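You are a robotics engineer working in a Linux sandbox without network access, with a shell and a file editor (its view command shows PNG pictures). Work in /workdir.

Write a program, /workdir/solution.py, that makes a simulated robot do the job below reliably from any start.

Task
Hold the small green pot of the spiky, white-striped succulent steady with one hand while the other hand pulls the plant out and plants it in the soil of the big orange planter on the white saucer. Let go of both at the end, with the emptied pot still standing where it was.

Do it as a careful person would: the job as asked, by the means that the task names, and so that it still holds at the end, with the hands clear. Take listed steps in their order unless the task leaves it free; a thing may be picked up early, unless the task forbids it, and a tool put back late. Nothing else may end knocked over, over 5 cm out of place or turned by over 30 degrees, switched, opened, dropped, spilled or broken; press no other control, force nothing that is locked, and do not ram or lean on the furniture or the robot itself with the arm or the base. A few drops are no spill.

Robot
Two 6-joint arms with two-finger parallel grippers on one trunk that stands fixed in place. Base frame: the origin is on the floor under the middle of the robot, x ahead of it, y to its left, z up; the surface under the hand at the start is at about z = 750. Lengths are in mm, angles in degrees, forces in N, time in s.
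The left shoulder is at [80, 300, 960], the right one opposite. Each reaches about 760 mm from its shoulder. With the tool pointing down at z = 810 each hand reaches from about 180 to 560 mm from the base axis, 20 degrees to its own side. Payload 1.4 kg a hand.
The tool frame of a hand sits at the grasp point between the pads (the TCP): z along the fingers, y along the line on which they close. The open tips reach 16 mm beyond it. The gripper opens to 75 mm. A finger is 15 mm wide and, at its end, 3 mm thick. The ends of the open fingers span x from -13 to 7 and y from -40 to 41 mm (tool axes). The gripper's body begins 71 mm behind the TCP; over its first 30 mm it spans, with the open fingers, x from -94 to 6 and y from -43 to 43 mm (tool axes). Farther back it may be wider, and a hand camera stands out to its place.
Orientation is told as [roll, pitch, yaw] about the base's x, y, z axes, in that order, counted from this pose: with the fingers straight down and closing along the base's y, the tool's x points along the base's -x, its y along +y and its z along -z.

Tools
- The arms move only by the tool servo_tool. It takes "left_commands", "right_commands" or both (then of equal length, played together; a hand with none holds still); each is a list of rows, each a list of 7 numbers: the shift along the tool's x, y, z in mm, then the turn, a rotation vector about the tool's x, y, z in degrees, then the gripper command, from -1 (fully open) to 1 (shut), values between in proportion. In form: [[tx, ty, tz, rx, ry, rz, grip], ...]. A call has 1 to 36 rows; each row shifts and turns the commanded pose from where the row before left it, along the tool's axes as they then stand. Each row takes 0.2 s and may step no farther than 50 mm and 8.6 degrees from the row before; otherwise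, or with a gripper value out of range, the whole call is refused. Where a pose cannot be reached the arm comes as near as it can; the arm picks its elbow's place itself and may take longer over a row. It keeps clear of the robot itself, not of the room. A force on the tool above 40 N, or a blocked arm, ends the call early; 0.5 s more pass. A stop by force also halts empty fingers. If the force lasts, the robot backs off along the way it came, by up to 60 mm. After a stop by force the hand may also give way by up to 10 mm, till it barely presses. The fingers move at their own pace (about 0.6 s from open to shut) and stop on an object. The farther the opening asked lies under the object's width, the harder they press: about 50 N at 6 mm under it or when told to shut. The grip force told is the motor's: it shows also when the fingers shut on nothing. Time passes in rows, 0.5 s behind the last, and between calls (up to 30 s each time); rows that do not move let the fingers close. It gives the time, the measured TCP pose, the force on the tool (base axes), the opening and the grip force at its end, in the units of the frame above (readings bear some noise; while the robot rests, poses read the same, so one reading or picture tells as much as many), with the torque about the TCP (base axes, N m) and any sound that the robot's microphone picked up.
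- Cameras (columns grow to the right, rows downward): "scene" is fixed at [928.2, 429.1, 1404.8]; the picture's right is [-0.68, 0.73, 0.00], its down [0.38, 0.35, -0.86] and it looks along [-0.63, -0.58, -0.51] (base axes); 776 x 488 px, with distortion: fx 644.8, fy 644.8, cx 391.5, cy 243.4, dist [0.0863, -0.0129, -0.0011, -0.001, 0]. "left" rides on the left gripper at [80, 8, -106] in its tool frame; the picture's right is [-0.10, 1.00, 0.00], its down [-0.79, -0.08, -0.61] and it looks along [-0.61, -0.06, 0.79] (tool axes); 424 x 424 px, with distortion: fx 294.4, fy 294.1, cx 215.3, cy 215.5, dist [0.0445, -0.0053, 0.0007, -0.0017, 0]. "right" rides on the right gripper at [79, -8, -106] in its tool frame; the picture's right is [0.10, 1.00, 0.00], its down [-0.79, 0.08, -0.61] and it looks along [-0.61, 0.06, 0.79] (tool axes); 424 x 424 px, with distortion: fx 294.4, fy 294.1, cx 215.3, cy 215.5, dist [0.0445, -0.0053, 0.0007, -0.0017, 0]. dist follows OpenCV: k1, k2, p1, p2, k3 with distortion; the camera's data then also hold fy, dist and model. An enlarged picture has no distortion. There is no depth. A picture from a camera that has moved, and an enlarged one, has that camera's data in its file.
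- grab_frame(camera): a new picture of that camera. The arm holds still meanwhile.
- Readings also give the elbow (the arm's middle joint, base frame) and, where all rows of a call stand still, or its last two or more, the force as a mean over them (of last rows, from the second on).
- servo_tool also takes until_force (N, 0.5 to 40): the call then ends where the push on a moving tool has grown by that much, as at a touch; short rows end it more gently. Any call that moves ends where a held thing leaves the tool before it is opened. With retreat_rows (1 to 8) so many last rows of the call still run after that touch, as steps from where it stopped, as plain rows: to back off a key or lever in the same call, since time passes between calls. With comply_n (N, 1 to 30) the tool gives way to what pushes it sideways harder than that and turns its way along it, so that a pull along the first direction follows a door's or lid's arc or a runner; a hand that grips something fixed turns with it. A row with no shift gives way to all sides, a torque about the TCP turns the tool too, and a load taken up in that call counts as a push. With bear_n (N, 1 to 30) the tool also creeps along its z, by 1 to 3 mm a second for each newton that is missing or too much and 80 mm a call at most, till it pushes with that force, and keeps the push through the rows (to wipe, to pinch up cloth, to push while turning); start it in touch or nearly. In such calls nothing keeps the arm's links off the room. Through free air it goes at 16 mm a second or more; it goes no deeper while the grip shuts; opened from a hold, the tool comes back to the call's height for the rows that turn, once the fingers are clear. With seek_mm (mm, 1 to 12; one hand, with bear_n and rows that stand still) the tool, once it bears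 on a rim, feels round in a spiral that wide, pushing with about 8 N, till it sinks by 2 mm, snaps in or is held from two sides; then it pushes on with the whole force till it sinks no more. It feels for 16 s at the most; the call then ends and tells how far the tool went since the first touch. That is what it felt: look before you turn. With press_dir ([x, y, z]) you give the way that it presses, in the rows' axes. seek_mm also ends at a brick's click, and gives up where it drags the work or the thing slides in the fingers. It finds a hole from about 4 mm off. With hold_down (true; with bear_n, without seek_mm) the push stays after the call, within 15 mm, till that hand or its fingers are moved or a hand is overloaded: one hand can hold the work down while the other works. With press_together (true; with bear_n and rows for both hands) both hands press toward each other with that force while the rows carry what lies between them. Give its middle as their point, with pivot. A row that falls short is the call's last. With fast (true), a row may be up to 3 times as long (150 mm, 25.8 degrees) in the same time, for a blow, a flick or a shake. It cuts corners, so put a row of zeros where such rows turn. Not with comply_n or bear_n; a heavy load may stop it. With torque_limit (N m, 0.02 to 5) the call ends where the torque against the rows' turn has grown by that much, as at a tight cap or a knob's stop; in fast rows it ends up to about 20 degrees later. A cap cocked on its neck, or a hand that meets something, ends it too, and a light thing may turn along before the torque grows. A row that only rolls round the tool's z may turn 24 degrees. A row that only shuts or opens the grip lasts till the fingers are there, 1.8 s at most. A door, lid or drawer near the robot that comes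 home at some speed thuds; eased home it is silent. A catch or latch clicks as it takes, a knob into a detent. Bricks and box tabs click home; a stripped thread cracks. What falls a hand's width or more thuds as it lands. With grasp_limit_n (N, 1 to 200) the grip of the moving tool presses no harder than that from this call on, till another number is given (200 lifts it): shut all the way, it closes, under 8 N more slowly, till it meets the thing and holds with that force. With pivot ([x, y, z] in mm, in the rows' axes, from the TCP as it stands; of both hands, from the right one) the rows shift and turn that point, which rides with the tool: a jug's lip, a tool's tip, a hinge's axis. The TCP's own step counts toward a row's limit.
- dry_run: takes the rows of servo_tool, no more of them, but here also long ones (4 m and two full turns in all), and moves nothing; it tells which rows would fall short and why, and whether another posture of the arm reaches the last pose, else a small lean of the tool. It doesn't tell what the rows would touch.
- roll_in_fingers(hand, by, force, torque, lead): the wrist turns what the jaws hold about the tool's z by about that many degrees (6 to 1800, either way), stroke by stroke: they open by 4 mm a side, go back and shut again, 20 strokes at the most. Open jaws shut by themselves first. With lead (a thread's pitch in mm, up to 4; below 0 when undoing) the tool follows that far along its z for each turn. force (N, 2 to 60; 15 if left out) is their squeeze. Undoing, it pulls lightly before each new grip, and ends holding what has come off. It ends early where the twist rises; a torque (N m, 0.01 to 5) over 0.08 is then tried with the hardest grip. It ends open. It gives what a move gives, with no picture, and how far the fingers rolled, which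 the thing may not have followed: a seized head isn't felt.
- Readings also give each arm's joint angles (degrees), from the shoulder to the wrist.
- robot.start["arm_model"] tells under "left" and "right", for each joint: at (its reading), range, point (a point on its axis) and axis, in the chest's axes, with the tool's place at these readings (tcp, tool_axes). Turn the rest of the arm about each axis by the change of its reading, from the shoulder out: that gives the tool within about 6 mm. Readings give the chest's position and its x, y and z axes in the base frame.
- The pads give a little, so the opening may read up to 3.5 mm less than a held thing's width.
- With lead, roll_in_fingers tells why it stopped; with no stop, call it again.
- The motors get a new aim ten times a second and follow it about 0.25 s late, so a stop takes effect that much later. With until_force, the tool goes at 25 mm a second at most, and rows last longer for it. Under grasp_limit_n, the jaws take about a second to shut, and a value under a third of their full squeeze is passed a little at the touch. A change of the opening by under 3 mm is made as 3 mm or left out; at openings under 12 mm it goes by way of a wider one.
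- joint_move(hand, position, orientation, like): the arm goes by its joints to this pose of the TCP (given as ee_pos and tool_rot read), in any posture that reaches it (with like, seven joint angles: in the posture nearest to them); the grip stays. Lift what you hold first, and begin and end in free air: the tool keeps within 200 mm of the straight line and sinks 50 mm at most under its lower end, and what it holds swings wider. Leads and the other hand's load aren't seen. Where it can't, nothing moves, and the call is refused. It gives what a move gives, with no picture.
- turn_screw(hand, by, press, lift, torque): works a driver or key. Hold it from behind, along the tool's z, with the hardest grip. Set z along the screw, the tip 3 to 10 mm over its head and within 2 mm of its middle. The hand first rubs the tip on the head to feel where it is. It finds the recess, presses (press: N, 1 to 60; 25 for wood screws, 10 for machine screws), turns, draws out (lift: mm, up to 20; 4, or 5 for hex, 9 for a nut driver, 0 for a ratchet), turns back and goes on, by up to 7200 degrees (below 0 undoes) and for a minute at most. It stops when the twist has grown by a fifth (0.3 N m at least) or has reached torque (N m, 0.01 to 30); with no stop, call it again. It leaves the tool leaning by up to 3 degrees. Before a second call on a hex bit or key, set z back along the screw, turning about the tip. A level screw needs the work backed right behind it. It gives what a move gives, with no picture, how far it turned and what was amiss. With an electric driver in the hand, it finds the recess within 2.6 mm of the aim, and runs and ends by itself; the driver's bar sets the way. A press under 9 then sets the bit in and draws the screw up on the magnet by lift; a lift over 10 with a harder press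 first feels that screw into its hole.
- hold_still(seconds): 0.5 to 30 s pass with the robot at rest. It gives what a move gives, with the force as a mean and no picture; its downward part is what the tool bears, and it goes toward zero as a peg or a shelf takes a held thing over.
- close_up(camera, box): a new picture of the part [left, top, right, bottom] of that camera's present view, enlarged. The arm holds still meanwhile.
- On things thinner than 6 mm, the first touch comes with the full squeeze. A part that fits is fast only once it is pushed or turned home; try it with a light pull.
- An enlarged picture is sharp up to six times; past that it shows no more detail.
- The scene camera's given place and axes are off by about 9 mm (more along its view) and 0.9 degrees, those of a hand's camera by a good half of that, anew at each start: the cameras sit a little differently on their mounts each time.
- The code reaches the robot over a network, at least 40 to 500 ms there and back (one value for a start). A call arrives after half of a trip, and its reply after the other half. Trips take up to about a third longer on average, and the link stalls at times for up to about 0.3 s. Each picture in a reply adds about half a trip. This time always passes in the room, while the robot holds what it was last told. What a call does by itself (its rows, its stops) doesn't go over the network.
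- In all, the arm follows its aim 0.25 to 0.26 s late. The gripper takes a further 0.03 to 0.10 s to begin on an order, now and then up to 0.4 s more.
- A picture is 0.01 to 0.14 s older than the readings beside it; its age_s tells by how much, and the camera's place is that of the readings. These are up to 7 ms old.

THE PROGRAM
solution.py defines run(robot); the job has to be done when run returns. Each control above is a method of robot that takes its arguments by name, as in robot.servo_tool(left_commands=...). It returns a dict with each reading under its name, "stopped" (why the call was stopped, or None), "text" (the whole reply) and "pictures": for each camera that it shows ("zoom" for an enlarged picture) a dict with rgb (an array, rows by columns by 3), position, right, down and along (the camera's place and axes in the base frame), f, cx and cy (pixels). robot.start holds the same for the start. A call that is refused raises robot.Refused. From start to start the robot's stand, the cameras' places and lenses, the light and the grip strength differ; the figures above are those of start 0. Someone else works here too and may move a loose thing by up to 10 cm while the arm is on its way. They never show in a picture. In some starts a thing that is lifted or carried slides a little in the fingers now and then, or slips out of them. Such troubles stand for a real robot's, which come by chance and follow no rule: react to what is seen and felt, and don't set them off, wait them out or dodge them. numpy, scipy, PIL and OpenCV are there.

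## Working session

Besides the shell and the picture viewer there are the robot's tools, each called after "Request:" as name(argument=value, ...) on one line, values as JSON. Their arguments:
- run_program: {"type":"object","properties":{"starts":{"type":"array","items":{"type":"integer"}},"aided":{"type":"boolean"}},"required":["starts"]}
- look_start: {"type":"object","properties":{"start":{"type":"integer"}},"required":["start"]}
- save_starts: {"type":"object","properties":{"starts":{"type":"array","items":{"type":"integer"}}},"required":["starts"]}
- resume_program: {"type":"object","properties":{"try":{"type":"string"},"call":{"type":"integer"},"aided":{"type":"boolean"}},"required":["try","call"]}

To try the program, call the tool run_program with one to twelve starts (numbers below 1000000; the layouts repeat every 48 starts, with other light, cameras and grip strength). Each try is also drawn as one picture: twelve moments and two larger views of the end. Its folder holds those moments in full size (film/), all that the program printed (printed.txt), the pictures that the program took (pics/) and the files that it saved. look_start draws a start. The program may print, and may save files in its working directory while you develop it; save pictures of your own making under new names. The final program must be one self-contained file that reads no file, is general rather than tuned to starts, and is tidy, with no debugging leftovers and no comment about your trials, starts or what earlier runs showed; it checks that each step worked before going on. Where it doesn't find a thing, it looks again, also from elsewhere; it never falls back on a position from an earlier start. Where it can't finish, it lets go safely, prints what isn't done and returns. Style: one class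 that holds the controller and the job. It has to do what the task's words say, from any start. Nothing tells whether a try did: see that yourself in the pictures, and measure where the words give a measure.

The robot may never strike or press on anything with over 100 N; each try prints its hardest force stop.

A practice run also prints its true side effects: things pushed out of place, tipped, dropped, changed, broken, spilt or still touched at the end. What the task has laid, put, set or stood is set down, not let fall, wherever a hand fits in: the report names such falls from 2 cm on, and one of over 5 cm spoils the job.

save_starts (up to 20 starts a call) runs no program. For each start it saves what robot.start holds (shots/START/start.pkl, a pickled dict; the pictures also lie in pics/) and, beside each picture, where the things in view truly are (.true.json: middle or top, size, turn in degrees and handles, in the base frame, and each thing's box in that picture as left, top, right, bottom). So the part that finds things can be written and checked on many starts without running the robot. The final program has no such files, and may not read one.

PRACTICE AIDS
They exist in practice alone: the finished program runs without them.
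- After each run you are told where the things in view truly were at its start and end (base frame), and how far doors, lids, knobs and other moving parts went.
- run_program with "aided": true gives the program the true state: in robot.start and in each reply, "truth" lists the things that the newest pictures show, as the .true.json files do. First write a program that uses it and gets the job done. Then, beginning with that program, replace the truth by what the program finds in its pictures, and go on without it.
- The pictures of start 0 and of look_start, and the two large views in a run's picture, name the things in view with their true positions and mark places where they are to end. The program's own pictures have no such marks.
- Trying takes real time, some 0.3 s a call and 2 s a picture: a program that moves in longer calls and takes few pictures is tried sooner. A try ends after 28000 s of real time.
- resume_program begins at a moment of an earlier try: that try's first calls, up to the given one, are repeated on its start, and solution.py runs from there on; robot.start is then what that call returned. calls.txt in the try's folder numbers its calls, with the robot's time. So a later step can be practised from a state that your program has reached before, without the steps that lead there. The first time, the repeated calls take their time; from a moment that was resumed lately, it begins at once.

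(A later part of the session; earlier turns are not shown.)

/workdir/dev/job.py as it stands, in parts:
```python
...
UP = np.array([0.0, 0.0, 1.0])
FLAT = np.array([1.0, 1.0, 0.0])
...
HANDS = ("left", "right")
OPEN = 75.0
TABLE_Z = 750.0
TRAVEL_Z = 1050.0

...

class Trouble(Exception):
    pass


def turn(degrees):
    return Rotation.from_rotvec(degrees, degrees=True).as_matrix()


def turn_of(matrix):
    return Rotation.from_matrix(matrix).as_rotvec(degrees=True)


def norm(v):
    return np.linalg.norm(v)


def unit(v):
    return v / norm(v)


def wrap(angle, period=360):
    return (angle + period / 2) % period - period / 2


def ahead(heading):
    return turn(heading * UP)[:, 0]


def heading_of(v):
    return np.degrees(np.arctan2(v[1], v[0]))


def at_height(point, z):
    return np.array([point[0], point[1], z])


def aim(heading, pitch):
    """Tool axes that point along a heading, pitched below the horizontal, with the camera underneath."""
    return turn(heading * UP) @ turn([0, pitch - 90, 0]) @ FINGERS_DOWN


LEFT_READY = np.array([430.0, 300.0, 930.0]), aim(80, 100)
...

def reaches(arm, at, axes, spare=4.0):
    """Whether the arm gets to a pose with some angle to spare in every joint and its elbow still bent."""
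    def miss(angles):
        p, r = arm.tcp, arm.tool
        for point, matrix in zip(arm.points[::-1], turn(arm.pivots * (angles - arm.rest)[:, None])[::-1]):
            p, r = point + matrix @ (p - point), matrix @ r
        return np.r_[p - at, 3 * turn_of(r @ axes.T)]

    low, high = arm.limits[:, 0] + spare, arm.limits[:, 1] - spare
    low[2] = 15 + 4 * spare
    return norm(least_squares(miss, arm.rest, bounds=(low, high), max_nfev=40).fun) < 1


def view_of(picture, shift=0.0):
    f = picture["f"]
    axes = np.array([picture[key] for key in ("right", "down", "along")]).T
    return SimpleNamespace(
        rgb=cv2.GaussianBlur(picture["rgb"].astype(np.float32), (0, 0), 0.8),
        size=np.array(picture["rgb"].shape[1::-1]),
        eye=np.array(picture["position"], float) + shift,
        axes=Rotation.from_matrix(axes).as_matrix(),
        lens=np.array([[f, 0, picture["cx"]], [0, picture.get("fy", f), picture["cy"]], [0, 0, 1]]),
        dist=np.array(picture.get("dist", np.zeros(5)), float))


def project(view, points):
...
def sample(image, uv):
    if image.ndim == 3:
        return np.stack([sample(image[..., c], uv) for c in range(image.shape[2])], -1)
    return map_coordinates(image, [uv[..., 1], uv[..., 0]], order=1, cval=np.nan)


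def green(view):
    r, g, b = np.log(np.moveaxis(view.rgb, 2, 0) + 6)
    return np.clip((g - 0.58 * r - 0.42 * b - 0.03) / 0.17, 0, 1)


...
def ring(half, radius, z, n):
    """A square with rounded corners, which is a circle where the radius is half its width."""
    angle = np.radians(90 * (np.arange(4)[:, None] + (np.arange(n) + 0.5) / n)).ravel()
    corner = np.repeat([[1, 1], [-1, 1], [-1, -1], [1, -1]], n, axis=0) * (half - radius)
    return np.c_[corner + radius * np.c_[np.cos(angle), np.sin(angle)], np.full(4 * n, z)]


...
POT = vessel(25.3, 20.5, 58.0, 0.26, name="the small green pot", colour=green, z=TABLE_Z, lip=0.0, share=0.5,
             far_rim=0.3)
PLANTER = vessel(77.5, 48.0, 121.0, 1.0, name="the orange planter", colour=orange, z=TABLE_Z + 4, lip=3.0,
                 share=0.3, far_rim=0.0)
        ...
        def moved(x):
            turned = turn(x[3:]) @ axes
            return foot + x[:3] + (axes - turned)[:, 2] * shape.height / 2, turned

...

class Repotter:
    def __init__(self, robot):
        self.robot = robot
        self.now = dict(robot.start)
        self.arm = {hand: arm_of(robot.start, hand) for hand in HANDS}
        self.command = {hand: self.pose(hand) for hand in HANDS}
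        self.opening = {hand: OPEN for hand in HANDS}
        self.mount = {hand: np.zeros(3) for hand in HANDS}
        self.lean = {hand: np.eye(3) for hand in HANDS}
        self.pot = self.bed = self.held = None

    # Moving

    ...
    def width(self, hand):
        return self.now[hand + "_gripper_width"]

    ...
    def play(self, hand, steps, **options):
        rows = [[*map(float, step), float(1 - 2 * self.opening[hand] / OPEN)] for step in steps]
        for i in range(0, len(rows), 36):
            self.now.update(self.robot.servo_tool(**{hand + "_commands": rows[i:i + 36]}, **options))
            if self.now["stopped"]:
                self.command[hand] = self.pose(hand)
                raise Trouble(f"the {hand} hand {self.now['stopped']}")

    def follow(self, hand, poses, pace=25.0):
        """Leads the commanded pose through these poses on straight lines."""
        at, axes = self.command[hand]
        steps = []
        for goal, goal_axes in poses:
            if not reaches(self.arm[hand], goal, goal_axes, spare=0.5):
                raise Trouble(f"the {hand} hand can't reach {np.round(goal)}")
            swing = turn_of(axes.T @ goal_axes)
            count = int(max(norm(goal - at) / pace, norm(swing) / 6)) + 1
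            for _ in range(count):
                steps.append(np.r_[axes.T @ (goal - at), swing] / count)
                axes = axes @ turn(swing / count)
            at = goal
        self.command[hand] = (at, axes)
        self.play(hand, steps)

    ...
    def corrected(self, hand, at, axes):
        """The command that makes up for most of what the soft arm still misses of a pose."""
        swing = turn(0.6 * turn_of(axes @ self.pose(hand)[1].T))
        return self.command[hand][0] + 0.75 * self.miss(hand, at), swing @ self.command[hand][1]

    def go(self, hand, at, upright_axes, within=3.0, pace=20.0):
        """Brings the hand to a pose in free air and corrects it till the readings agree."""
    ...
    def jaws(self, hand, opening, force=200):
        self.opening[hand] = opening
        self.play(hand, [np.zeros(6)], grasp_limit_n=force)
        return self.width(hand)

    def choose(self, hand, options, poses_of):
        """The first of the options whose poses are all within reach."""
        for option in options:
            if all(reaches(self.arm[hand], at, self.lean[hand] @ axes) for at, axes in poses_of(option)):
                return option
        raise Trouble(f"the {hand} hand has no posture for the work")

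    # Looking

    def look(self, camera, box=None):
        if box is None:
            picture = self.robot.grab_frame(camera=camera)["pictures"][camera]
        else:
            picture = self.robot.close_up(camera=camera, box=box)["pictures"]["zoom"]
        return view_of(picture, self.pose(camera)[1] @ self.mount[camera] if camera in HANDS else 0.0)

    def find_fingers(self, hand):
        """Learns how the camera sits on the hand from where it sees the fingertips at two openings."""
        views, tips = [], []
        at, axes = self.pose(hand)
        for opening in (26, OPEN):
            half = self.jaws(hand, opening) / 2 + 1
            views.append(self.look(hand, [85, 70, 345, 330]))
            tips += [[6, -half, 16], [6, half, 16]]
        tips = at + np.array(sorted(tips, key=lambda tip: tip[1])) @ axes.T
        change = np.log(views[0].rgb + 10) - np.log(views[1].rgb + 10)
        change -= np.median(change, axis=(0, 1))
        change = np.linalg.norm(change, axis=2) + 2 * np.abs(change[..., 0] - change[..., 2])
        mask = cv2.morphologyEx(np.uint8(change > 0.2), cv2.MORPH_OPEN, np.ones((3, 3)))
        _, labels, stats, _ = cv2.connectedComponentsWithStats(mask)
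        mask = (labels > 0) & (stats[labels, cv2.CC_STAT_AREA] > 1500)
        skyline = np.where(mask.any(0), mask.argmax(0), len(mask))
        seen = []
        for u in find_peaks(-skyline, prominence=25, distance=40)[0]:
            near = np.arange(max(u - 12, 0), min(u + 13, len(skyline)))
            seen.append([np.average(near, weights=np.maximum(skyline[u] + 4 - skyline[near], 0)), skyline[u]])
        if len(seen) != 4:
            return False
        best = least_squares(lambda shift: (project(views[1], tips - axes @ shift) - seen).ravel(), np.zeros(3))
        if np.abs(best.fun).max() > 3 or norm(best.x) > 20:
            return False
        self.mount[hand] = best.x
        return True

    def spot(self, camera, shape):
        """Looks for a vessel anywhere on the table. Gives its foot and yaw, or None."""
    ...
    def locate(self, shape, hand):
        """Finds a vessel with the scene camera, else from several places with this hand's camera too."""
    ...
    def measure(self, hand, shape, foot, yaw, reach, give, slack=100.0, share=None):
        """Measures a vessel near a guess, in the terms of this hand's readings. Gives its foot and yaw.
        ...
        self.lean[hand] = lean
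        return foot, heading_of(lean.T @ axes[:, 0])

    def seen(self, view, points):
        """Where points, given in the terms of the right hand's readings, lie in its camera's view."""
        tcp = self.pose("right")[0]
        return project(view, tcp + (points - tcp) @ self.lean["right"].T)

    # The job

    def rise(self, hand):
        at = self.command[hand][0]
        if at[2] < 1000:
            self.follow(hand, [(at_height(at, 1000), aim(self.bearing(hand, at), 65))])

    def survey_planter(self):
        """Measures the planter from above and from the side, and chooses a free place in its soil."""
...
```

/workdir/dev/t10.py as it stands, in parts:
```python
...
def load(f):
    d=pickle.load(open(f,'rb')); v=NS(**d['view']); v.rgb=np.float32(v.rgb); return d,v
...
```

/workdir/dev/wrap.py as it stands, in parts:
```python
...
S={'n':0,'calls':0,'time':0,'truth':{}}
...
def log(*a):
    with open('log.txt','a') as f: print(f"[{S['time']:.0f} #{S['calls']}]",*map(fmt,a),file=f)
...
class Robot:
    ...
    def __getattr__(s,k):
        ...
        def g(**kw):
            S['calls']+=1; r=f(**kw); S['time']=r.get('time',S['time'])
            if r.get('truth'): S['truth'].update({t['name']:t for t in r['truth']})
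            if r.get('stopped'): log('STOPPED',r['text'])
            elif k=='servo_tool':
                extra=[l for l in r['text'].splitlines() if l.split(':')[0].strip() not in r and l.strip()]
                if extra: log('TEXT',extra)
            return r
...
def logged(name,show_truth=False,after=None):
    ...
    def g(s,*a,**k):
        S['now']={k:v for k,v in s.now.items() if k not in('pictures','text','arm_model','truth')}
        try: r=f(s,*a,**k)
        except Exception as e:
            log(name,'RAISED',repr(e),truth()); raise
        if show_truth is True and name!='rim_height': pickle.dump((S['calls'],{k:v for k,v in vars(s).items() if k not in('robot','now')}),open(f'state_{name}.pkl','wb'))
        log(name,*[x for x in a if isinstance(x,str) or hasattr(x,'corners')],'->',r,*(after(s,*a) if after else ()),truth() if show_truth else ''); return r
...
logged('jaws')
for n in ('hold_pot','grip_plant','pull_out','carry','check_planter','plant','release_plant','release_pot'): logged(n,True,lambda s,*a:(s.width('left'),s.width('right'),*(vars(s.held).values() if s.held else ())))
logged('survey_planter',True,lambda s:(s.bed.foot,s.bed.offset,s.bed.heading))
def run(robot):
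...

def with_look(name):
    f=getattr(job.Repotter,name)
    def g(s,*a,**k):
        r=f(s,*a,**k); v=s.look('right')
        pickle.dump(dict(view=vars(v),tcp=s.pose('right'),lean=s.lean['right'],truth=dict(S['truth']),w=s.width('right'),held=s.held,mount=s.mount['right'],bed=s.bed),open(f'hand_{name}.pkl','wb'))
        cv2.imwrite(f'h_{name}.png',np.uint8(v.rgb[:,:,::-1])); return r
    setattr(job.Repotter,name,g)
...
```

View /workdir/dev/a.png

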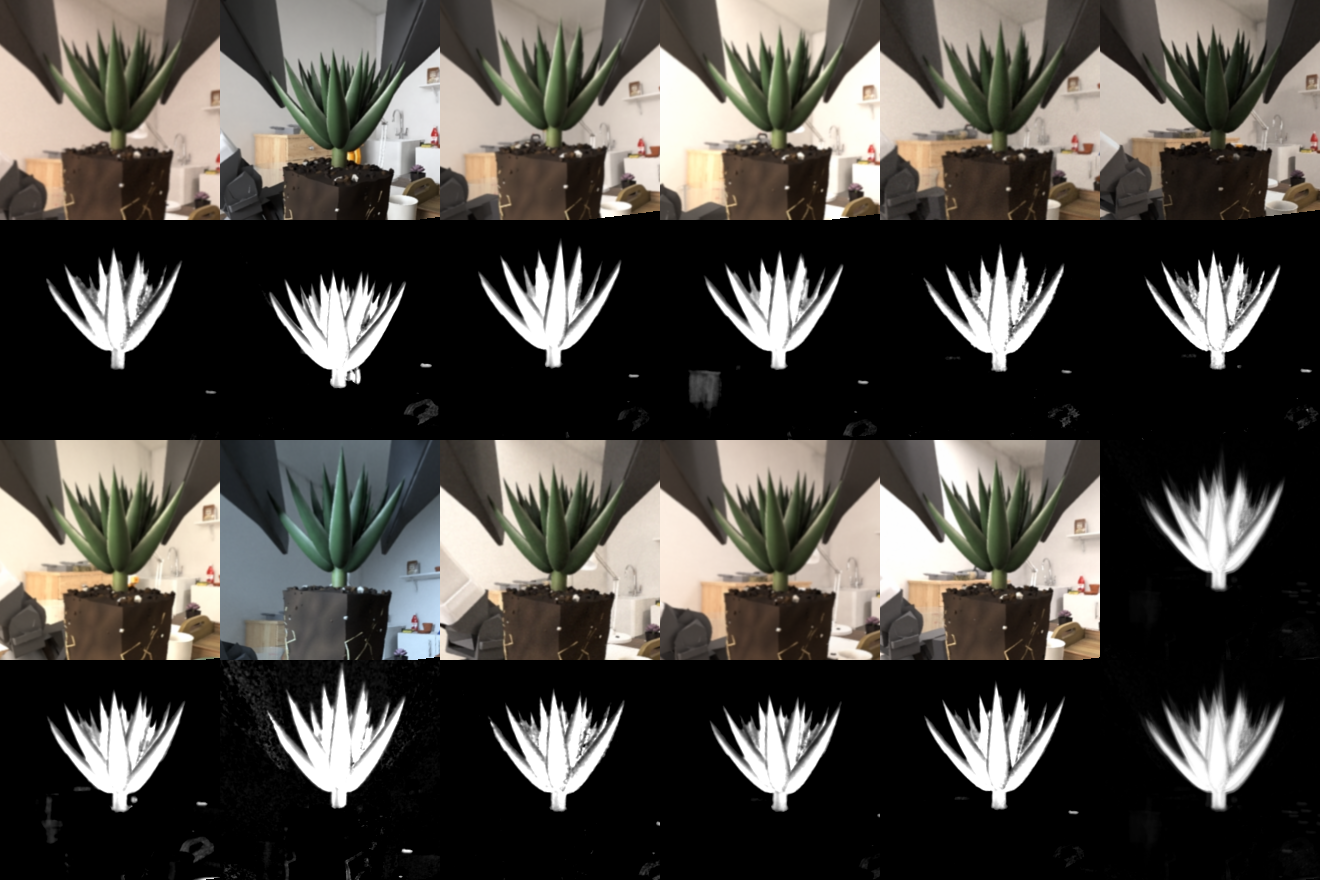

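```bash
cd /workdir/dev; cp job.py job_v3.py; python3 - <<'E'
s=open('job.py').read()
def rep(a,b):
    global s
    assert s.count(a)==1,(s.count(a),a); s=s.replace(a,b)
def cut(a,b,new):
    global s
    i=s.index(a); j=s.index(b,i) if b else len(s); s=s[:i]+new+s[j:]
cut('TRAVEL_Z = ','class Trouble','''TRAVEL_Z = 1055.0

# The hand on the pot lies camera-up, which keeps its fingers and body under the other hand.
HOLD_PITCH, HOLD_HEIGHT, HOLD_BACK, HOLD_FORCE = 44.0, 39.0, 20.0, 15.0
PRESS = 12.0
# The other hand takes the rosette by its middle, where it is widest.
GRIP_HEADING, GRIP_PAST, GRIP_FORCE = 40.0, 5.0, 30.0
GRIP_PITCHES = (25, 22, 19, 16)
MIDDLE_OVER_POT, MIDDLE_OVER_ROOT, MIDDLE_OVER_NECK = 88.0, 85.0, 33.0
LYING_Z, LYING_TILT = TABLE_Z + 29, 84.0
SOIL_UNDER_RIM, PLANT_DEPTH, TWIST = 35.0, 52.0, 15.0

# Points on the fingers, body, wrist and camera of the open hand, in tool axes.
HAND = np.array([(x, side * y, z) for xs, y, z in (
    ((-5, 7), 41, 16), ((-30, 7), 45, -12), ((-94, -45, 7), 62, -60), ((-94, 7), 44, -92),
    ((-75, -15), 30, -150), ((-75, -15), 30, -200), ((45, 100), 18, -115)) for x in xs for side in (-1, 0, 1)])


''')
cut('def reaches(','def view_of','''def nearest(arm, at, axes, spare):
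    """The nearest pose that leaves every joint some angle to spare and the elbow bent, and how far off it is."""
    def reached(angles):
        p, r = arm.tcp, arm.tool
        for point, matrix in zip(arm.points[::-1], turn(arm.pivots * (angles - arm.rest)[:, None])[::-1]):
            p, r = point + matrix @ (p - point), matrix @ r
        return p, r

    def miss(angles):
        p, r = reached(angles)
        return np.r_[p - at, turn_of(r @ axes.T)]

    low, high = arm.limits[:, 0] + spare, arm.limits[:, 1] - spare
    low[2] = 15 + 4 * spare
    best = least_squares(miss, arm.rest, bounds=(low, high), max_nfev=40)
    return reached(best.x), norm(best.fun)


''')
rep('''            if not reaches(self.arm[hand], goal, goal_axes, spare=0.5):
                raise Trouble(f"the {hand} hand can't reach {np.round(goal)}")
''','''            (goal, goal_axes), lack = nearest(self.arm[hand], goal, goal_axes, 1.0)
            if lack > 15:
                raise Trouble(f"the {hand} hand can't reach far enough")
''')
cut('    def choose(self','    # Looking','''    def reaches(self, hand, poses):
        return all(nearest(self.arm[hand], at, self.lean[hand] @ axes, 4.0)[1] < 0.5 for at, axes in poses)

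    def choose(self, hand, options, poses_of):
        """The first of the options whose poses are all within reach."""
        for option in options:
            if self.reaches(hand, poses_of(option)):
                return option
        raise Trouble(f"the {hand} hand has no posture for the work")

    def rise(self, hand):
        at, axes = self.command[hand]
        if at[2] < 1000:
            self.follow(hand, [(at + min(1000 - at[2], 70) * UP, axes),
                               (at_height(at, 1000), aim(self.bearing(hand, at), 55))], 15)

''')
rep('''class Repotter:''','''def rosette(angle):
    """The fan of leaves as seen from the side, one mm to a pixel, round its middle."""
    u, v = np.mgrid[-45:46, -45:46]
    cos, sin, _ = ahead(angle)
    up, side = cos * u + sin * v + MIDDLE_OVER_NECK, np.abs(cos * v - sin * u)
    inside = (up > 0) & (side < np.where(up > 7, 2.5 + 0.8 * up, 3.3))
    return np.float32(inside * np.clip((54 - np.hypot(up, side)) / 22, 0, 0.9))


def lying(heading):
    """The axes of the plant on its side, with its leaves toward a heading."""
    return turn(heading * UP) @ turn([0, LYING_TILT, 0])


class Repotter:''')
rep('''        self.pot = self.bed = self.held = None
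''','''        self.pot = self.bed = self.held = None
        self.slipped = False
''')
rep('''        if len(seen) != 4:
            return False
        best = least_squares(lambda shift: (project(views[1], tips - axes @ shift) - seen).ravel(), np.zeros(3))
        if np.abs(best.fun).max() > 3 or norm(best.x) > 20:
            return False
        self.mount[hand] = best.x
        return True
''','''        if len(seen) == 4:
            best = least_squares(lambda shift: (project(views[1], tips - axes @ shift) - seen).ravel(), np.zeros(3))
            if np.abs(best.fun).max() < 3 and norm(best.x) < 20:
                self.mount[hand] = best.x
                return
        raise Trouble(f"the {hand} camera doesn't see the fingertips")
''')
cut('    # The job',None,'''    def find_rosette(self, middle, axes, reach, most, hidden=()):
        """Looks for the rosette in the yz plane of these axes, shifted by up to reach and leaning by up to most.

        Gives the match, its middle and its lean about x. What is green within the hidden posts doesn't count.
        """
        view = self.look("right")
        colour = green(view)
        for foot, radius, top in hidden:
            rings = np.vstack([ring(radius, radius, z, 4) for z in (foot[2], top)]) + foot * FLAT
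            cv2.fillConvexPoly(colour, cv2.convexHull(np.int32(self.seen(view, rings).clip(-1e4, 1e4))), 0.0)
        u, v = np.mgrid[-reach - 45:reach + 46, -reach - 45:reach + 46]
        plane = middle + u[..., None] * axes[:, 2] - v[..., None] * axes[:, 1]
        image, found = np.nan_to_num(sample(colour, self.seen(view, plane))), []
        for angle in range(-most, most + 1, 3):
            fan = rosette(angle)
            unlike, _, (j, i), _ = cv2.minMaxLoc(cv2.matchTemplate(image, fan, cv2.TM_SQDIFF))
            found.append((1 - unlike / np.sum(fan ** 2), plane[i + 45, j + 45], angle))
        return max(found, key=lambda f: f[0])

    def survey(self, point, back, heading):
        """Takes the right hand high up before a point and tips its camera down as far as the arm allows."""
        over = at_height(point - back * ahead(heading), 1000)
        pitch = self.choose("right", range(85 if point[2] > LYING_Z - 1 else 70, 29, -5),
                            lambda pitch: [(over, aim(heading, pitch))])
        self.rise("right")
        self.go("right", over, aim(heading, pitch), 8)

    # The planter

    def survey_planter(self):
        """Measures the planter from above and from the side, and chooses a free place in its soil."""
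        foot = sighted = self.locate(PLANTER, "right")[0]
        self.survey(foot, 90, self.bearing("right", foot) + 20)
        foot, _ = self.measure("right", PLANTER, foot, 0, 50, 3)
        leaves = np.mgrid[-84:85:4, -84:85:4, 10:41:10].reshape(3, -1).T
        self.plan_bed(foot, sighted, self.green_of(foot, leaves[np.hypot(leaves[:, 0], leaves[:, 1]) < 85]))

        heading = self.bed.heading
        beside, axes = foot - 80 * ahead(heading) + UP * (PLANTER.height + 78), aim(heading, GRIP_PITCHES[0])
        self.follow("right", [(beside + 40 * UP, self.lean["right"] @ axes)])
        self.go("right", beside, axes, 5)
        foot, _ = self.measure("right", PLANTER, foot, 0, 25, 3)
        self.plan_bed(foot, sighted, self.green_of(foot, self.bed.leaves))
        self.follow("right", [(at_height(beside - 40 * ahead(heading), TRAVEL_Z), aim(heading, 40))])

    def green_of(self, foot, leaves):
        """Those of these points over the planter's rim that look green."""
        view = self.look("right")
        return leaves[sample(green(view), self.seen(view, foot + UP * PLANTER.height + leaves)) > 0.6]

    def plan_bed(self, foot, sighted, leaves):
        """Plans the planting away from the leaves of what grows there already."""
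        bearing = self.bearing("right", foot)
        crowded = len(leaves) > 60
        taken = heading_of(leaves.mean(0)) if crowded else bearing
        self.bed = SimpleNamespace(foot=foot, sighted=sighted, leaves=leaves, lean=self.lean["right"],
                                   neighbour=64 * crowded * ahead(taken), offset=-14 * crowded * ahead(taken))
        headings = sorted(np.arange(-60, 61, 5) + bearing,
                          key=lambda h: abs(h - bearing) / 100 + max(abs(wrap(h - taken)) - 75, 0))
        pitch = self.held.pitch if self.held else GRIP_PITCHES[2]
        self.bed.heading = self.choose("right", headings, lambda heading: self.planting_poses(pitch, heading))

    def planting_poses(self, pitch, heading):
        return [(at_height(self.bed.foot + self.bed.offset, z), aim(heading + twist, pitch))
                for z, twist in ((TRAVEL_Z, 0), (940, TWIST), (870, TWIST), (870, -TWIST))]

    def check_planter(self):
        """Follows the planter where the scene camera shows that it has been moved."""
        bed, found = self.bed, self.spot("scene", PLANTER)
        self.lean["right"] = bed.lean
        if found and 12 < norm(found[0] - bed.sighted) < 130:
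            self.plan_bed(bed.foot + found[0] - bed.sighted, found[0], bed.leaves)

    # The pot

    def find_pot(self):
        foot, yaw = self.locate(POT, "left")
        self.pot = SimpleNamespace(foot=foot, yaw=yaw, sighted=foot)

    def hold_pot(self):
        foot, yaw = self.pot.foot, self.pot.yaw

        def pose(heading, back, up):
            return (foot + (HOLD_HEIGHT + up) * UP - (HOLD_BACK + back) * ahead(heading),
                    aim(heading + 180, 180 - HOLD_PITCH))

        self.follow("left", [LEFT_READY])
        for back, up, reach, give, within in ((95, 95, 60, 3, 8), (70, 35, 20, 3, 5), (50, 10, 12, 2, 3),
                                              (0, 0, 0, 0, 1.5)):
            headings = sorted(np.arange(-120, -59, 2), key=lambda h: abs(wrap(h - yaw, 90)) + abs(h + 90) / 10)
            self.pot.heading = self.choose("left", headings, lambda h: [pose(h, back, up), pose(h, 0, 0)])
            self.go("left", *pose(self.pot.heading, back, up), within, 20 if reach else 10)
            if reach:
                foot, yaw = self.measure("left", POT, foot, yaw, reach, give)
        self.jaws("left", 0, HOLD_FORCE)
        self.check_pot_held()
        self.pot.foot, self.pot.yaw = at_height(foot, POT.z), self.pot.heading + 90
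        at, axes = self.command["left"]
        self.follow("left", [(at - PRESS * UP, axes)], 4)

    def check_pot_held(self):
        if not 40 < self.width("left") < 56:
            raise Trouble("the left hand has no hold of the pot")

    def release_pot(self):
        self.follow("left", [self.pose("left")], 4)
        self.jaws("left", OPEN)
        at, axes = self.command["left"]
        back = -unit(axes[:, 2] * FLAT)
        self.follow("left", [(at + 45 * back + 30 * UP, axes), LEFT_READY], 12)

    # The plant

    def shut_on(self, middle, axes, pitch):
        """Grips the plant and keeps its pose in tool axes."""
        if not 44 < self.jaws("right", 0, GRIP_FORCE) < 68:
            raise Trouble("the right hand didn't get hold of the plant")
        at, hand = self.pose("right")[0], self.lean["right"].T @ self.pose("right")[1]
        self.held = SimpleNamespace(middle=hand.T @ (middle - at) * [1, 0, 1], axes=hand.T @ axes, pitch=pitch)

    def holding(self, middle, axes):
        """The pose of the hand that gives the plant this pose."""
        hand = axes @ self.held.axes.T
        return middle - hand @ self.held.middle, hand

    def take_plant(self):
        """Takes the plant out of its pot, or from the table if it has fallen there."""
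        foot, yaw, facing = self.pot.foot, self.pot.yaw, turn(GRIP_HEADING * UP)
        shift = MIDDLE_OVER_POT * UP

        def pose(back, up, pitch):
            return foot + shift + up * UP + (GRIP_PAST - back) * facing[:, 0], aim(GRIP_HEADING, pitch)

        self.follow("right", [(at_height(pose(150, 0, 0)[0], TRAVEL_Z), aim(GRIP_HEADING, 35))])
        self.go("right", *pose(100, 55, 40), 8)
        foot, yaw = self.measure("right", POT, foot, yaw, 45, 3)
        if self.slipped:
            match, middle, _ = self.find_rosette(foot + shift + 20 * UP, facing, 35, 21)
            if match < 0.25:
                return self.pick_up()
            shift = shift if norm(middle - foot - shift) < 12 else middle - foot
        pitch = self.choose("right", GRIP_PITCHES,
                            lambda pitch: [pose(0, 90, pitch), *self.planting_poses(pitch, self.bed.heading)])
        for back, reach, give in ((70, 20, 3), (35, 8, 1)):
            self.go("right", *pose(back, -3, pitch))
            foot, yaw = self.measure("right", POT, foot, yaw, reach, give)
        self.go("right", *pose(0, 0, pitch), within=2, pace=8)
        self.shut_on(foot + shift, facing, pitch)
        self.pull_out()

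    def pull_out(self):
        start, axes = self.pose("right")
        for _ in range(12):
            self.check_pot_held()
            risen = self.pose("right")[0][2] - start[2]
            if risen > POT.height + 4:
                at, back = self.command["right"][0], -ahead(GRIP_HEADING)
                return self.follow("right", [(at + 50 * back + 45 * UP, axes),
                                             (at_height(at + 90 * back, TRAVEL_Z), axes)], 12)
            goal = start + min(risen + 20, POT.height + 14) * UP
            self.follow("right", [self.corrected("right", goal, axes)], 4)
        raise Trouble("the plant doesn't come out")

    def check_hold(self):
        """Sees how the plant now sits in the fingers."""
        held = self.held
        at, hand = self.pose("right")[0], self.lean["right"].T @ self.pose("right")[1]
        match, middle, lean = self.find_rosette(at + hand @ held.middle, hand @ held.axes, 25, 36)
        if match < 0.25:
            raise Trouble("the plant sits badly in the fingers")
        held.middle = hand.T @ (middle - at) * [1, 0, 1]
        held.axes = held.axes @ turn([lean - np.clip(lean, -5, 5), 0, 0])

    def plant(self):
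        bed, foot = self.bed, self.bed.foot

        def pose(depth):
            """The hand's pose when the root ball reaches so far into the soil."""
            up = PLANTER.height - SOIL_UNDER_RIM - depth + MIDDLE_OVER_ROOT
            return self.holding(foot + bed.offset + up * UP, turn(bed.heading * UP))

        goal, upright = pose(0)
        self.follow("right", [(at_height(goal, TRAVEL_Z), bed.lean @ upright)], 12)
        self.go("right", *pose(-SOIL_UNDER_RIM - 25), 4, 10)
        self.go("right", *pose(-8), 3, 10)
        last_round = False
        for _ in range(16):
            now = self.pose("right")[0]
            depth = pose(0)[0][2] - now[2]
            if last_round:
                return
            last_round = depth > PLANT_DEPTH - 4
            if depth < 25:
                with suppress(Trouble):
                    foot, _ = self.measure("right", PLANTER, bed.foot, 0, 0, 0.2, 3, 0.15)
                # Once the soil holds the root ball, a sideways push would only tip the plant in the fingers.
                goal = pose(0)[0] if depth < 10 else now
            at, axes = self.corrected("right", at_height(goal, now[2]), bed.lean @ upright)
            aside = (at - now) * FLAT
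            low = max(at[2] - np.clip(PLANT_DEPTH - depth, 0, 12), now[2] - 25)
            self.follow("right", [
                (at_height(now + aside / max(norm(aside) / 6, 1), z), turn(twist * UP) @ axes) for z, twist in zip(
                    np.linspace(at[2], low, 5)[[1, 2, 3, 4, 4]], (TWIST, -TWIST, TWIST, -TWIST, 0))])
        raise Trouble("the root ball doesn't go all the way into the soil")

    def release_plant(self):
        self.held = None
        self.follow("right", [self.pose("right")], 5)
        self.jaws("right", OPEN)
        at, axes = self.pose("right")
        self.go("right", at + 25 * UP, self.lean["right"].T @ axes, 3, 5)
        self.follow("right", [(at + 90 * UP - 30 * ahead(self.bed.heading), axes),
                              (at_height(at - 90 * ahead(self.bed.heading), TRAVEL_Z), axes)], 15)

    # A fallen plant

    def posts(self):
        """What stands round the work as upright cylinders: foot, radius and z of the top. The first two are green."""
        pot, planter, wrist = self.pot.foot, self.bed.foot, -ahead(self.pot.heading)
        return [(pot, 36, pot[2] + 60), (planter + self.bed.neighbour + 95 * UP, 46, planter[2] + 175),
                (planter, 90, planter[2] + 20), (planter, 80, planter[2] + PLANTER.height),
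                (pot + 45 * wrist, 20, pot[2] + 200), (pot + 75 * wrist, 55, pot[2] + 110),
                (pot + 150 * wrist, 60, pot[2] + 220)]

    def clearance(self, poses):
        """How far the right hand stays from the posts in these poses. Below zero too where it would meet the table."""
        points = np.vstack([at + HAND @ axes.T for at, axes in poses])
        if points[:, 2].min() < TABLE_Z:
            return -100.0
        return min(np.maximum(np.hypot(*(points - foot)[:, :2].T) - radius, points[:, 2] - top).min()
                   for foot, radius, top in self.posts())

    def free_place(self):
        """A place on the table before the gap between pot and planter."""
        return at_height(0.68 * self.pot.foot + 0.32 * self.bed.foot - 75 * ahead(0), LYING_Z)

    def see_fallen(self, middle, heading, reach, most):
        match, middle, angle = self.find_rosette(middle, turn(heading * UP) @ turn([0, 90, 0]), reach, most,
                                                 self.posts()[:2])
        return match, middle, heading - angle

    def find_fallen(self):
        """Looks for the plant on the table from one place after another. Gives its rosette's middle and heading."""
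        for shift in ((0, 0, 0), (120, 0, 0), (0, -130, 0), (0, 110, 0), (200, -40, 0), (120, -250, 0)):
            middle = self.free_place() + shift
            with suppress(Trouble):
                for back, reach, least in ((70, 200, 0.15), (30, 50, 0.4)):
                    self.survey(middle, back, self.bearing("right", middle))
                    match, middle, heading = self.see_fallen(middle, 0, reach, 180)
                    if match < least:
                        break
                else:
                    return middle, heading
        raise Trouble("the fallen plant wasn't found")

    def over_fallen(self, middle, heading, grasp):
        """The hand's poses at the lying plant and above it."""
        return [(middle + up * UP, lying(heading) @ grasp) for up in (0, 110)]

    def grasps(self, middle, heading, pitches, flips=(0,)):
        """The clear and reachable ways to take the lying plant, as pitch and tool axes on the plant, best first."""
        ways = [(pitch, roll, aim(roll, pitch) @ turn([0, 0, flip]))
                for pitch in pitches for flip in flips for roll in (0, 12, -12, 24, -24)]
        rated = [(self.clearance(self.over_fallen(middle, heading, way[2])), way) for way in ways]
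        for room, way in sorted(rated, key=lambda r: abs(r[1][1]) / 2 - min(r[0], 25)):
            if room > 0 and self.reaches("right", self.over_fallen(middle, heading, way[2])):
                yield way

    def plan_turning(self, middle, heading, pitches):
        """A way to take the plant, and a place and heading to lay it where it can be taken as for planting."""
        layings = [(place, h) for place in (self.free_place(), middle) for h in (135, 150, 120, -60, -75, -45)
                   if any(self.grasps(place, h, pitches))]
        for way in self.grasps(middle, heading, (0, 15, -15, 30, -30, -45), (0, 180)):
            for laying in layings:
                poses = self.over_fallen(*laying, way[2])
                if self.clearance(poses) > 0 and self.reaches("right", poses):
                    return way, laying
        raise Trouble("the fallen plant lies where the right hand can't take it")

    def pick_up(self):
        """Takes the plant up from the table and turns it upright. If it lies awkwardly, lays it otherwise first."""
        pitches = [pitch for pitch in (31, 25, 37, 19)
                   if self.reaches("right", self.planting_poses(pitch, self.bed.heading))]
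        for _ in range(3):
            middle, heading = self.find_fallen()
            way, laying = next(self.grasps(middle, heading, pitches), None), None
            if way is None:
                way, laying = self.plan_turning(middle, heading, pitches)
            pitch, roll, grasp = way
            self.follow("right", [(at_height(middle, 960), aim(self.bearing("right", middle), 60))])
            for up in (110, 50):
                self.go("right", middle + up * UP, lying(heading) @ grasp, 3, 12)
                match, middle, heading = self.see_fallen(middle, heading, 30, 18)
                if match < 0.3:
                    raise Trouble("the right hand lost sight of the fallen plant")
            self.go("right", middle + 35 * UP, lying(heading) @ grasp, 2, 10)
            at, axes = self.command["right"]
            self.follow("right", [(at - 47 * UP, axes)], 6)
            self.shut_on(at_height(middle, self.pose("right")[0][2] + 8), lying(heading) @ turn(roll * UP), pitch)
            self.follow("right", [(at + 75 * UP, axes)], 8)
            if laying is None:
                place = self.free_place()
                return self.follow("right", [(at_height(place, 1010), aim(self.bearing("right", place), 70)), (
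                    at_height(place, TRAVEL_Z), aim(self.bed.heading, pitch))], 12)
            self.put_down(laying[0], lying(laying[1]) @ turn(roll * UP))
        raise Trouble("the fallen plant can't be taken as for planting")

    def put_down(self, middle, axes):
        """Lowers the plant till the table bears it, and lets go."""
        at, hand = self.holding(middle, axes)
        self.follow("right", [(at_height(at, self.command["right"][0][2]), self.lean["right"] @ hand)], 12)
        self.go("right", at + 25 * UP, hand, 3, 10)
        at, axes = self.command["right"]
        self.follow("right", [(at - 40 * UP, axes)], 5)
        self.held = None
        self.jaws("right", OPEN)
        self.follow("right", [(at + 50 * UP, axes)], 8)

    # The job

    def transplant(self):
        if not self.held:
            self.take_plant()
        self.check_hold()
        self.check_planter()
        self.plant()

    def regroup(self):
        """Brings the right hand back up after a trouble, open unless it still holds the plant."""
        if self.held and self.jaws("right", 0, GRIP_FORCE) < 44:
            self.held, self.slipped = None, True
        if not self.held:
            self.jaws("right", OPEN)
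        self.rise("right")

    def check_result(self):
        bed = self.bed
        self.survey(bed.foot, 110, bed.heading)
        foot, _ = self.measure("right", PLANTER, bed.foot, 0, 25, 3)
        middle = foot + bed.offset + (PLANTER.height - SOIL_UNDER_RIM - PLANT_DEPTH + MIDDLE_OVER_ROOT) * UP
        match, _, lean = self.find_rosette(middle, turn(bed.heading * UP), 30, 45, self.posts()[1:2])
        if match < 0.1 or abs(lean) > 30:
            raise Trouble("the plant isn't seen standing in the planter")
        if norm(self.locate(POT, "left")[0] - self.pot.sighted) > 40:
            raise Trouble("the pot isn't seen where it stood")

    def let_go(self):
        """Frees both hands. A plant that is still held is first stood on the table."""
        with suppress(Trouble, self.robot.Refused):
            self.regroup()
            if self.held:
                self.follow("right", [(at_height(self.command["right"][0], TRAVEL_Z), self.command["right"][1])])
                self.put_down(at_height(self.free_place(), TABLE_Z + MIDDLE_OVER_ROOT), turn(GRIP_HEADING * UP))
        with suppress(Trouble, self.robot.Refused):
            if self.opening["left"] < OPEN:
                self.release_pot()

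    def persist(self, step, *remedies, times=3):
        """Does a step. Where it fails, applies the remedies and tries again."""
        for _ in range(times - 1):
            try:
                return step()
            except Trouble as trouble:
                print(f"Trying again: {trouble}.")
            for remedy in remedies:
                remedy()
        return step()

    def run(self):
        undone = "holding the pot and moving the plant"
        try:
            for hand in HANDS:
                self.persist(lambda: self.find_fingers(hand), lambda: self.rise(hand))
            self.find_pot()
            self.persist(self.survey_planter)
            self.persist(self.hold_pot, self.release_pot, self.find_pot)
            undone = "moving the plant into the planter"
            self.persist(self.transplant, self.regroup, times=5)
            undone = "letting go and checking the result"
            self.release_plant()
            self.release_pot()
            self.persist(self.check_result, times=2)
            print("The succulent stands in the planter and its empty pot where it was.")
        except (Trouble, self.robot.Refused) as trouble:
            self.let_go()
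            print(f"Not done: {undone}, because {trouble}.")


def run(robot):
    Repotter(robot).run()
''')
rep('''                self.command[hand] = self.pose(hand)
                raise Trouble(f"the {hand} hand {self.now['stopped']}")
''','''                self.command[hand] = self.pose(hand)
                raise Trouble(f"the {hand} hand {self.now['stopped'].split(';')[0]}")
''')
open('job.py','w').write(s)

w=open('wrap.py').read()
i=w.index("for n in ('hold_pot'"); j=w.index("logged('survey_planter'")
w=w[:i]+"""for n in ('hold_pot','shut_on','pull_out','check_hold','check_planter','plant','release_plant','release_pot','regroup','put_down','pick_up','check_result'): logged(n,True,lambda s,*a:(s.width('right'),*((s.held.pitch,s.held.middle,job.aim(0,s.held.pitch)@s.held.axes) if s.held else ())))
for n in ('find_fallen','see_fallen'): logged(n,'t')
logged('plan_turning')
_fr=job.Repotter.find_rosette
def fr(s,middle,axes,reach,most,hidden=()):
    look=s.look; keep=[]
    s.look=lambda *a:(keep.append(look(*a)),keep[-1])[1]
    try: r=_fr(s,middle,axes,reach,most,hidden)
    finally: del s.look
    v=keep[0]; S['n']+=1
    pickle.dump(dict(view={k:(np.float16(x) if k=='rgb' else x) for k,x in vars(v).items()},now={k:s.now[k] for k in('right_ee_pos','right_tool_rot')},lean=s.lean['right'],args=(middle,axes,reach,most,hidden),out=r,truth=dict(S['truth'])),open(f"r{S['n']:02d}.pkl",'wb'))
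    im=np.uint8(v.rgb[:,:,::-1]).copy(); A=axes@job.turn([r[2],0,0])
    pts=np.array([r[1]+u*A[:,2]+t*A[:,1] for u,t in((-85,0),(-33,0),(2,30),(20,0),(2,-30),(-33,0))])
    cv2.polylines(im,[np.int32(np.clip(s.seen(v,pts),-1e4,1e4))],False,(0,255,255),1)
    cv2.putText(im,f'{r[0]:.2f} {r[2]}',(5,40),0,.7,(255,255,255),2); cv2.imwrite(f"r{S['n']:02d}.png",im)
    log('    rosette',S['n'],r[0],axes.T@(r[1]-middle),r[2]); return r
job.Repotter.find_rosette=fr
"""+w[j:]
w=w[:w.index('def with_look')]
w=w.replace("if r.get('stopped'): log('STOPPED',r['text'])","if r.get('stopped'): log('STOPPED',r['stopped'])")
w=w.replace("open(f'state_{name}.pkl','wb'))","open(f'state_{name}.pkl','wb')); __import__('shutil').copy(f'state_{name}.pkl',f\"state_{S['calls']}.pkl\")")
open('wrap.py','w').write(w)
E
grep -h find_fingers ../runs/030*/log.txt | grep -c True
cat > t16.py <<'E'
import pickle,glob,numpy as np,cv2,time
from job import *
for f in sorted(glob.glob('../runs/030*/hand_carry.pkl')):
    d=pickle.load(open(f,'rb')); v=SimpleNamespace(**d['view']); at,R=d['tcp']; h=d['held']
    P=R@aim(0,h.pitch).T; mid=at-P@np.array([h.past,0,h.height-88])
    s=Repotter.__new__(Repotter); s.look=lambda c:v; s.pose=lambda h:(at,R); s.lean={'right':np.eye(3)}
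    t=time.time(); m,p,a=s.find_rosette(mid,P,25,36); print(f[12:19],round(m,2),np.round(P.T@(p-mid),1),a,round(time.time()-t,2))
E
python3 t16.py
```

```text
24
start17 0.77 [ 0. -2. -0.] -3 0.26
start18 0.72 [ 0. -4. -9.] -3 0.25
start19 0.69 [0. 0. 0.] -3 0.25
start21 0.74 [ 0. -3.  0.] -3 0.25
start22 0.72 [ 0. -3. -2.] -3 0.22
start23 0.76 [-0. -2. -0.] -3 0.23
start24 0.76 [-0. -3. -1.] -3 0.23
start25 0.66 [-0. -3. -0.] -3 0.22
start26 0.77 [-0. -3. -1.] -3 0.25
start27 0.8 [ 0. -3. -1.] -3 0.23
start28 0.72 [ 0. -3.  0.] -3 0.22
```

Request:
run_program(starts=[10,19,20,28], aided=true)

```text
start 10: the program ran to its end; ended at 177 s after 93 calls; force stops 0; side effects: none; picture: runs/031_start10/film.png
truly, at the start (base frame, mm): zebra haworthia nursery pot middle [510.0, 100.0, 779.0], turned -90.0 degrees; zebra haworthia middle [510.0, 98.0, 806.0], turned -90.0 degrees; terracotta-coloured planter middle [515.0, -149.0, 815.0], turned -90.0 degrees; jade crassula middle [472.0, -101.0, 841.0], turned -90.0 degrees; white saucer middle [510.0, -150.0, 761.0], turned -90.0 degrees; metal scoop middle [695.0, 300.0, 771.0], turned 82.0 degrees; spoon middle [772.0, 300.0, 759.0], turned -84.0 degrees; green echeveria middle [805.0, -181.0, 801.0], turned -89.0 degrees; green echeveria nursery pot middle [809.0, -179.0, 779.0], turned -89.0 degrees; watering jug middle [735.0, 585.0, 822.0], turned 110.0 degrees
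truly, at the end (base frame, mm): zebra haworthia nursery pot middle [510.0, 96.0, 779.0], turned -89.0 degrees; zebra haworthia middle [528.0, -166.0, 853.0], turned -74.0 degrees; jade crassula middle [472.0, -100.0, 841.0], turned -92.0 degrees; terracotta-coloured planter middle [515.0, -149.0, 815.0], turned -90.0 degrees; white saucer middle [510.0, -150.0, 761.0], turned -90.0 degrees; metal scoop middle [695.0, 300.0, 771.0], turned 82.0 degrees; spoon middle [772.0, 300.0, 759.0], turned -84.0 degrees; dusty empty nursery pot middle [734.0, -408.0, 773.0], turned -82.0 degrees; green echeveria middle [805.0, -181.0, 801.0], turned -89.0 degrees; green echeveria nursery pot middle [809.0, -179.0, 779.0], turned -89.0 degrees; watering jug middle [735.0, 585.0, 822.0], turned 110.0 degrees; potting mix tub middle [775.0, 85.0, 785.0], turned -90.0 degrees; plant mister trigger middle [865.0, 361.0, 930.0], turned to -0.0 degrees (shut 0.0, open 20.0)
truly, parts that move: plant mister trigger turns from 0 (shut) to 20 (open) degrees: -0 at the start, -0 to -0 on the way, -0 at the end
Trying again: the plant isn't seen standing in the planter.
Not done: letting go and checking the result, because the plant isn't seen standing in the planter.

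start 19: the program ran to its end; ended at 156 s after 95 calls; force stops 0; side effects: none; picture: runs/031_start19/film.png
truly, at the start (base frame, mm): zebra haworthia nursery pot middle [610.0, 150.0, 779.0], turned -90.0 degrees; zebra haworthia middle [610.0, 148.0, 806.0], turned -90.0 degrees; terracotta-coloured planter middle [615.0, -99.0, 815.0], turned -90.0 degrees; jade crassula middle [572.0, -51.0, 841.0], turned -90.0 degrees; white saucer middle [610.0, -100.0, 761.0], turned -90.0 degrees; metal scoop middle [795.0, 350.0, 771.0], turned 82.0 degrees
truly, at the end (base frame, mm): zebra haworthia nursery pot middle [616.0, 148.0, 779.0], turned -87.0 degrees; zebra haworthia middle [632.0, -114.0, 854.0], turned -70.0 degrees; jade crassula middle [572.0, -50.0, 841.0], turned -92.0 degrees; terracotta-coloured planter middle [615.0, -99.0, 815.0], turned -90.0 degrees; white saucer middle [610.0, -100.0, 761.0], turned -90.0 degrees; dusty empty nursery pot middle [834.0, -358.0, 773.0], turned -82.0 degrees; green echeveria middle [905.0, -131.0, 801.0], turned -89.0 degrees; metal scoop middle [795.0, 350.0, 771.0], turned 82.0 degrees; green echeveria nursery pot middle [909.0, -129.0, 779.0], turned -89.0 degrees; empty nursery pot middle [866.0, -445.0, 779.0], turned -63.0 degrees
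truly, parts that move: plant mister trigger turns from 0 (shut) to 20 (open) degrees: -0 at the start, -0 to -0 on the way, -0 at the end
Trying again: the plant isn't seen standing in the planter.
Not done: letting go and checking the result, because the plant isn't seen standing in the planter.

start 20: the program ran to its end; ended at 151 s after 93 calls; force stops 0; side effects: none; picture: runs/031_start20/film.png
truly, at the start (base frame, mm): zebra haworthia nursery pot middle [510.0, 150.0, 779.0], turned -90.0 degrees; zebra haworthia middle [510.0, 148.0, 806.0], turned -90.0 degrees; terracotta-coloured planter middle [515.0, -99.0, 815.0], turned -90.0 degrees; white saucer middle [510.0, -100.0, 761.0], turned -90.0 degrees; jade crassula middle [472.0, -51.0, 841.0], turned -90.0 degrees; metal scoop middle [695.0, 350.0, 771.0], turned 82.0 degrees; dusty empty nursery pot middle [734.0, -358.0, 773.0], turned -82.0 degrees; spoon middle [772.0, 350.0, 759.0], turned -84.0 degrees; potting mix tub middle [775.0, 135.0, 785.0], turned -90.0 degrees
truly, at the end (base frame, mm): zebra haworthia nursery pot middle [510.0, 145.0, 779.0], turned -90.0 degrees; zebra haworthia middle [531.0, -117.0, 854.0], turned -69.0 degrees; jade crassula middle [472.0, -51.0, 841.0], turned -90.0 degrees; terracotta-coloured planter middle [515.0, -99.0, 815.0], turned -90.0 degrees; white saucer middle [510.0, -100.0, 761.0], turned -90.0 degrees; metal scoop middle [695.0, 350.0, 771.0], turned 82.0 degrees; spoon middle [772.0, 350.0, 759.0], turned -84.0 degrees; green echeveria middle [805.0, -131.0, 801.0], turned -89.0 degrees; potting mix tub middle [775.0, 135.0, 785.0], turned -90.0 degrees; green echeveria nursery pot middle [809.0, -129.0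, 779.0], turned -89.0 degrees; plant mister trigger middle [865.0, 411.0, 930.0], turned to -0.0 degrees (shut 0.0, open 20.0)
truly, parts that move: plant mister trigger turns from 0 (shut) to 20 (open) degrees: -0 at the start, -0 to -0 on the way, -0 at the end
Trying again: the plant isn't seen standing in the planter.
Not done: letting go and checking the result, because the plant isn't seen standing in the planter.

start 28: the program ran to its end; ended at 153 s after 89 calls; force stops 0; side effects: none; picture: runs/031_start28/film.png
truly, at the start (base frame, mm): zebra haworthia nursery pot middle [510.0, 100.0, 779.0], turned -90.0 degrees; zebra haworthia middle [510.0, 98.0, 806.0], turned -90.0 degrees; terracotta-coloured planter middle [515.0, -149.0, 815.0], turned -90.0 degrees; jade crassula middle [472.0, -101.0, 841.0], turned -90.0 degrees; white saucer middle [510.0, -150.0, 761.0], turned -90.0 degrees; metal scoop middle [695.0, 300.0, 771.0], turned 82.0 degrees; dusty empty nursery pot middle [734.0, -408.0, 773.0], turned -82.0 degrees; spoon middle [772.0, 300.0, 759.0], turned -84.0 degrees; green echeveria middle [805.0, -181.0, 801.0], turned -89.0 degrees; watering jug middle [735.0, 585.0, 822.0], turned 110.0 degrees; green echeveria nursery pot middle [809.0, -179.0, 779.0], turned -89.0 degrees; potting mix tub middle [775.0, 85.0, 785.0], turned -90.0 degrees
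truly, at the end (base frame, mm): zebra haworthia nursery pot middle [513.0, 96.0, 779.0], turned -90.0 degrees; zebra haworthia middle [530.0, -163.0, 858.0], turned -74.0 degrees; jade crassula middle [470.0, -99.0, 841.0], turned -92.0 degrees; terracotta-coloured planter middle [514.0, -148.0, 815.0], turned -89.0 degrees; white saucer middle [510.0, -150.0, 761.0], turned -90.0 degrees; metal scoop middle [695.0, 300.0, 771.0], turned 82.0 degrees; spoon middle [772.0, 300.0, 759.0], turned -84.0 degrees; green echeveria middle [805.0, -181.0, 801.0], turned -89.0 degrees; green echeveria nursery pot middle [809.0, -179.0, 779.0], turned -89.0 degrees; watering jug middle [735.0, 585.0, 822.0], turned 110.0 degrees; potting mix tub middle [775.0, 85.0, 785.0], turned -90.0 degrees; plant mister trigger middle [865.0, 361.0, 930.0], turned to -0.0 degrees (shut 0.0, open 20.0)
truly, parts that move: plant mister trigger turns from 0 (shut) to 20 (open) degrees: -0 at the start, -0 to -0 on the way, -0 at the end
Trying again: the plant isn't seen standing in the planter.
Not done: letting go and checking the result, because the plant isn't seen standing in the planter.
```

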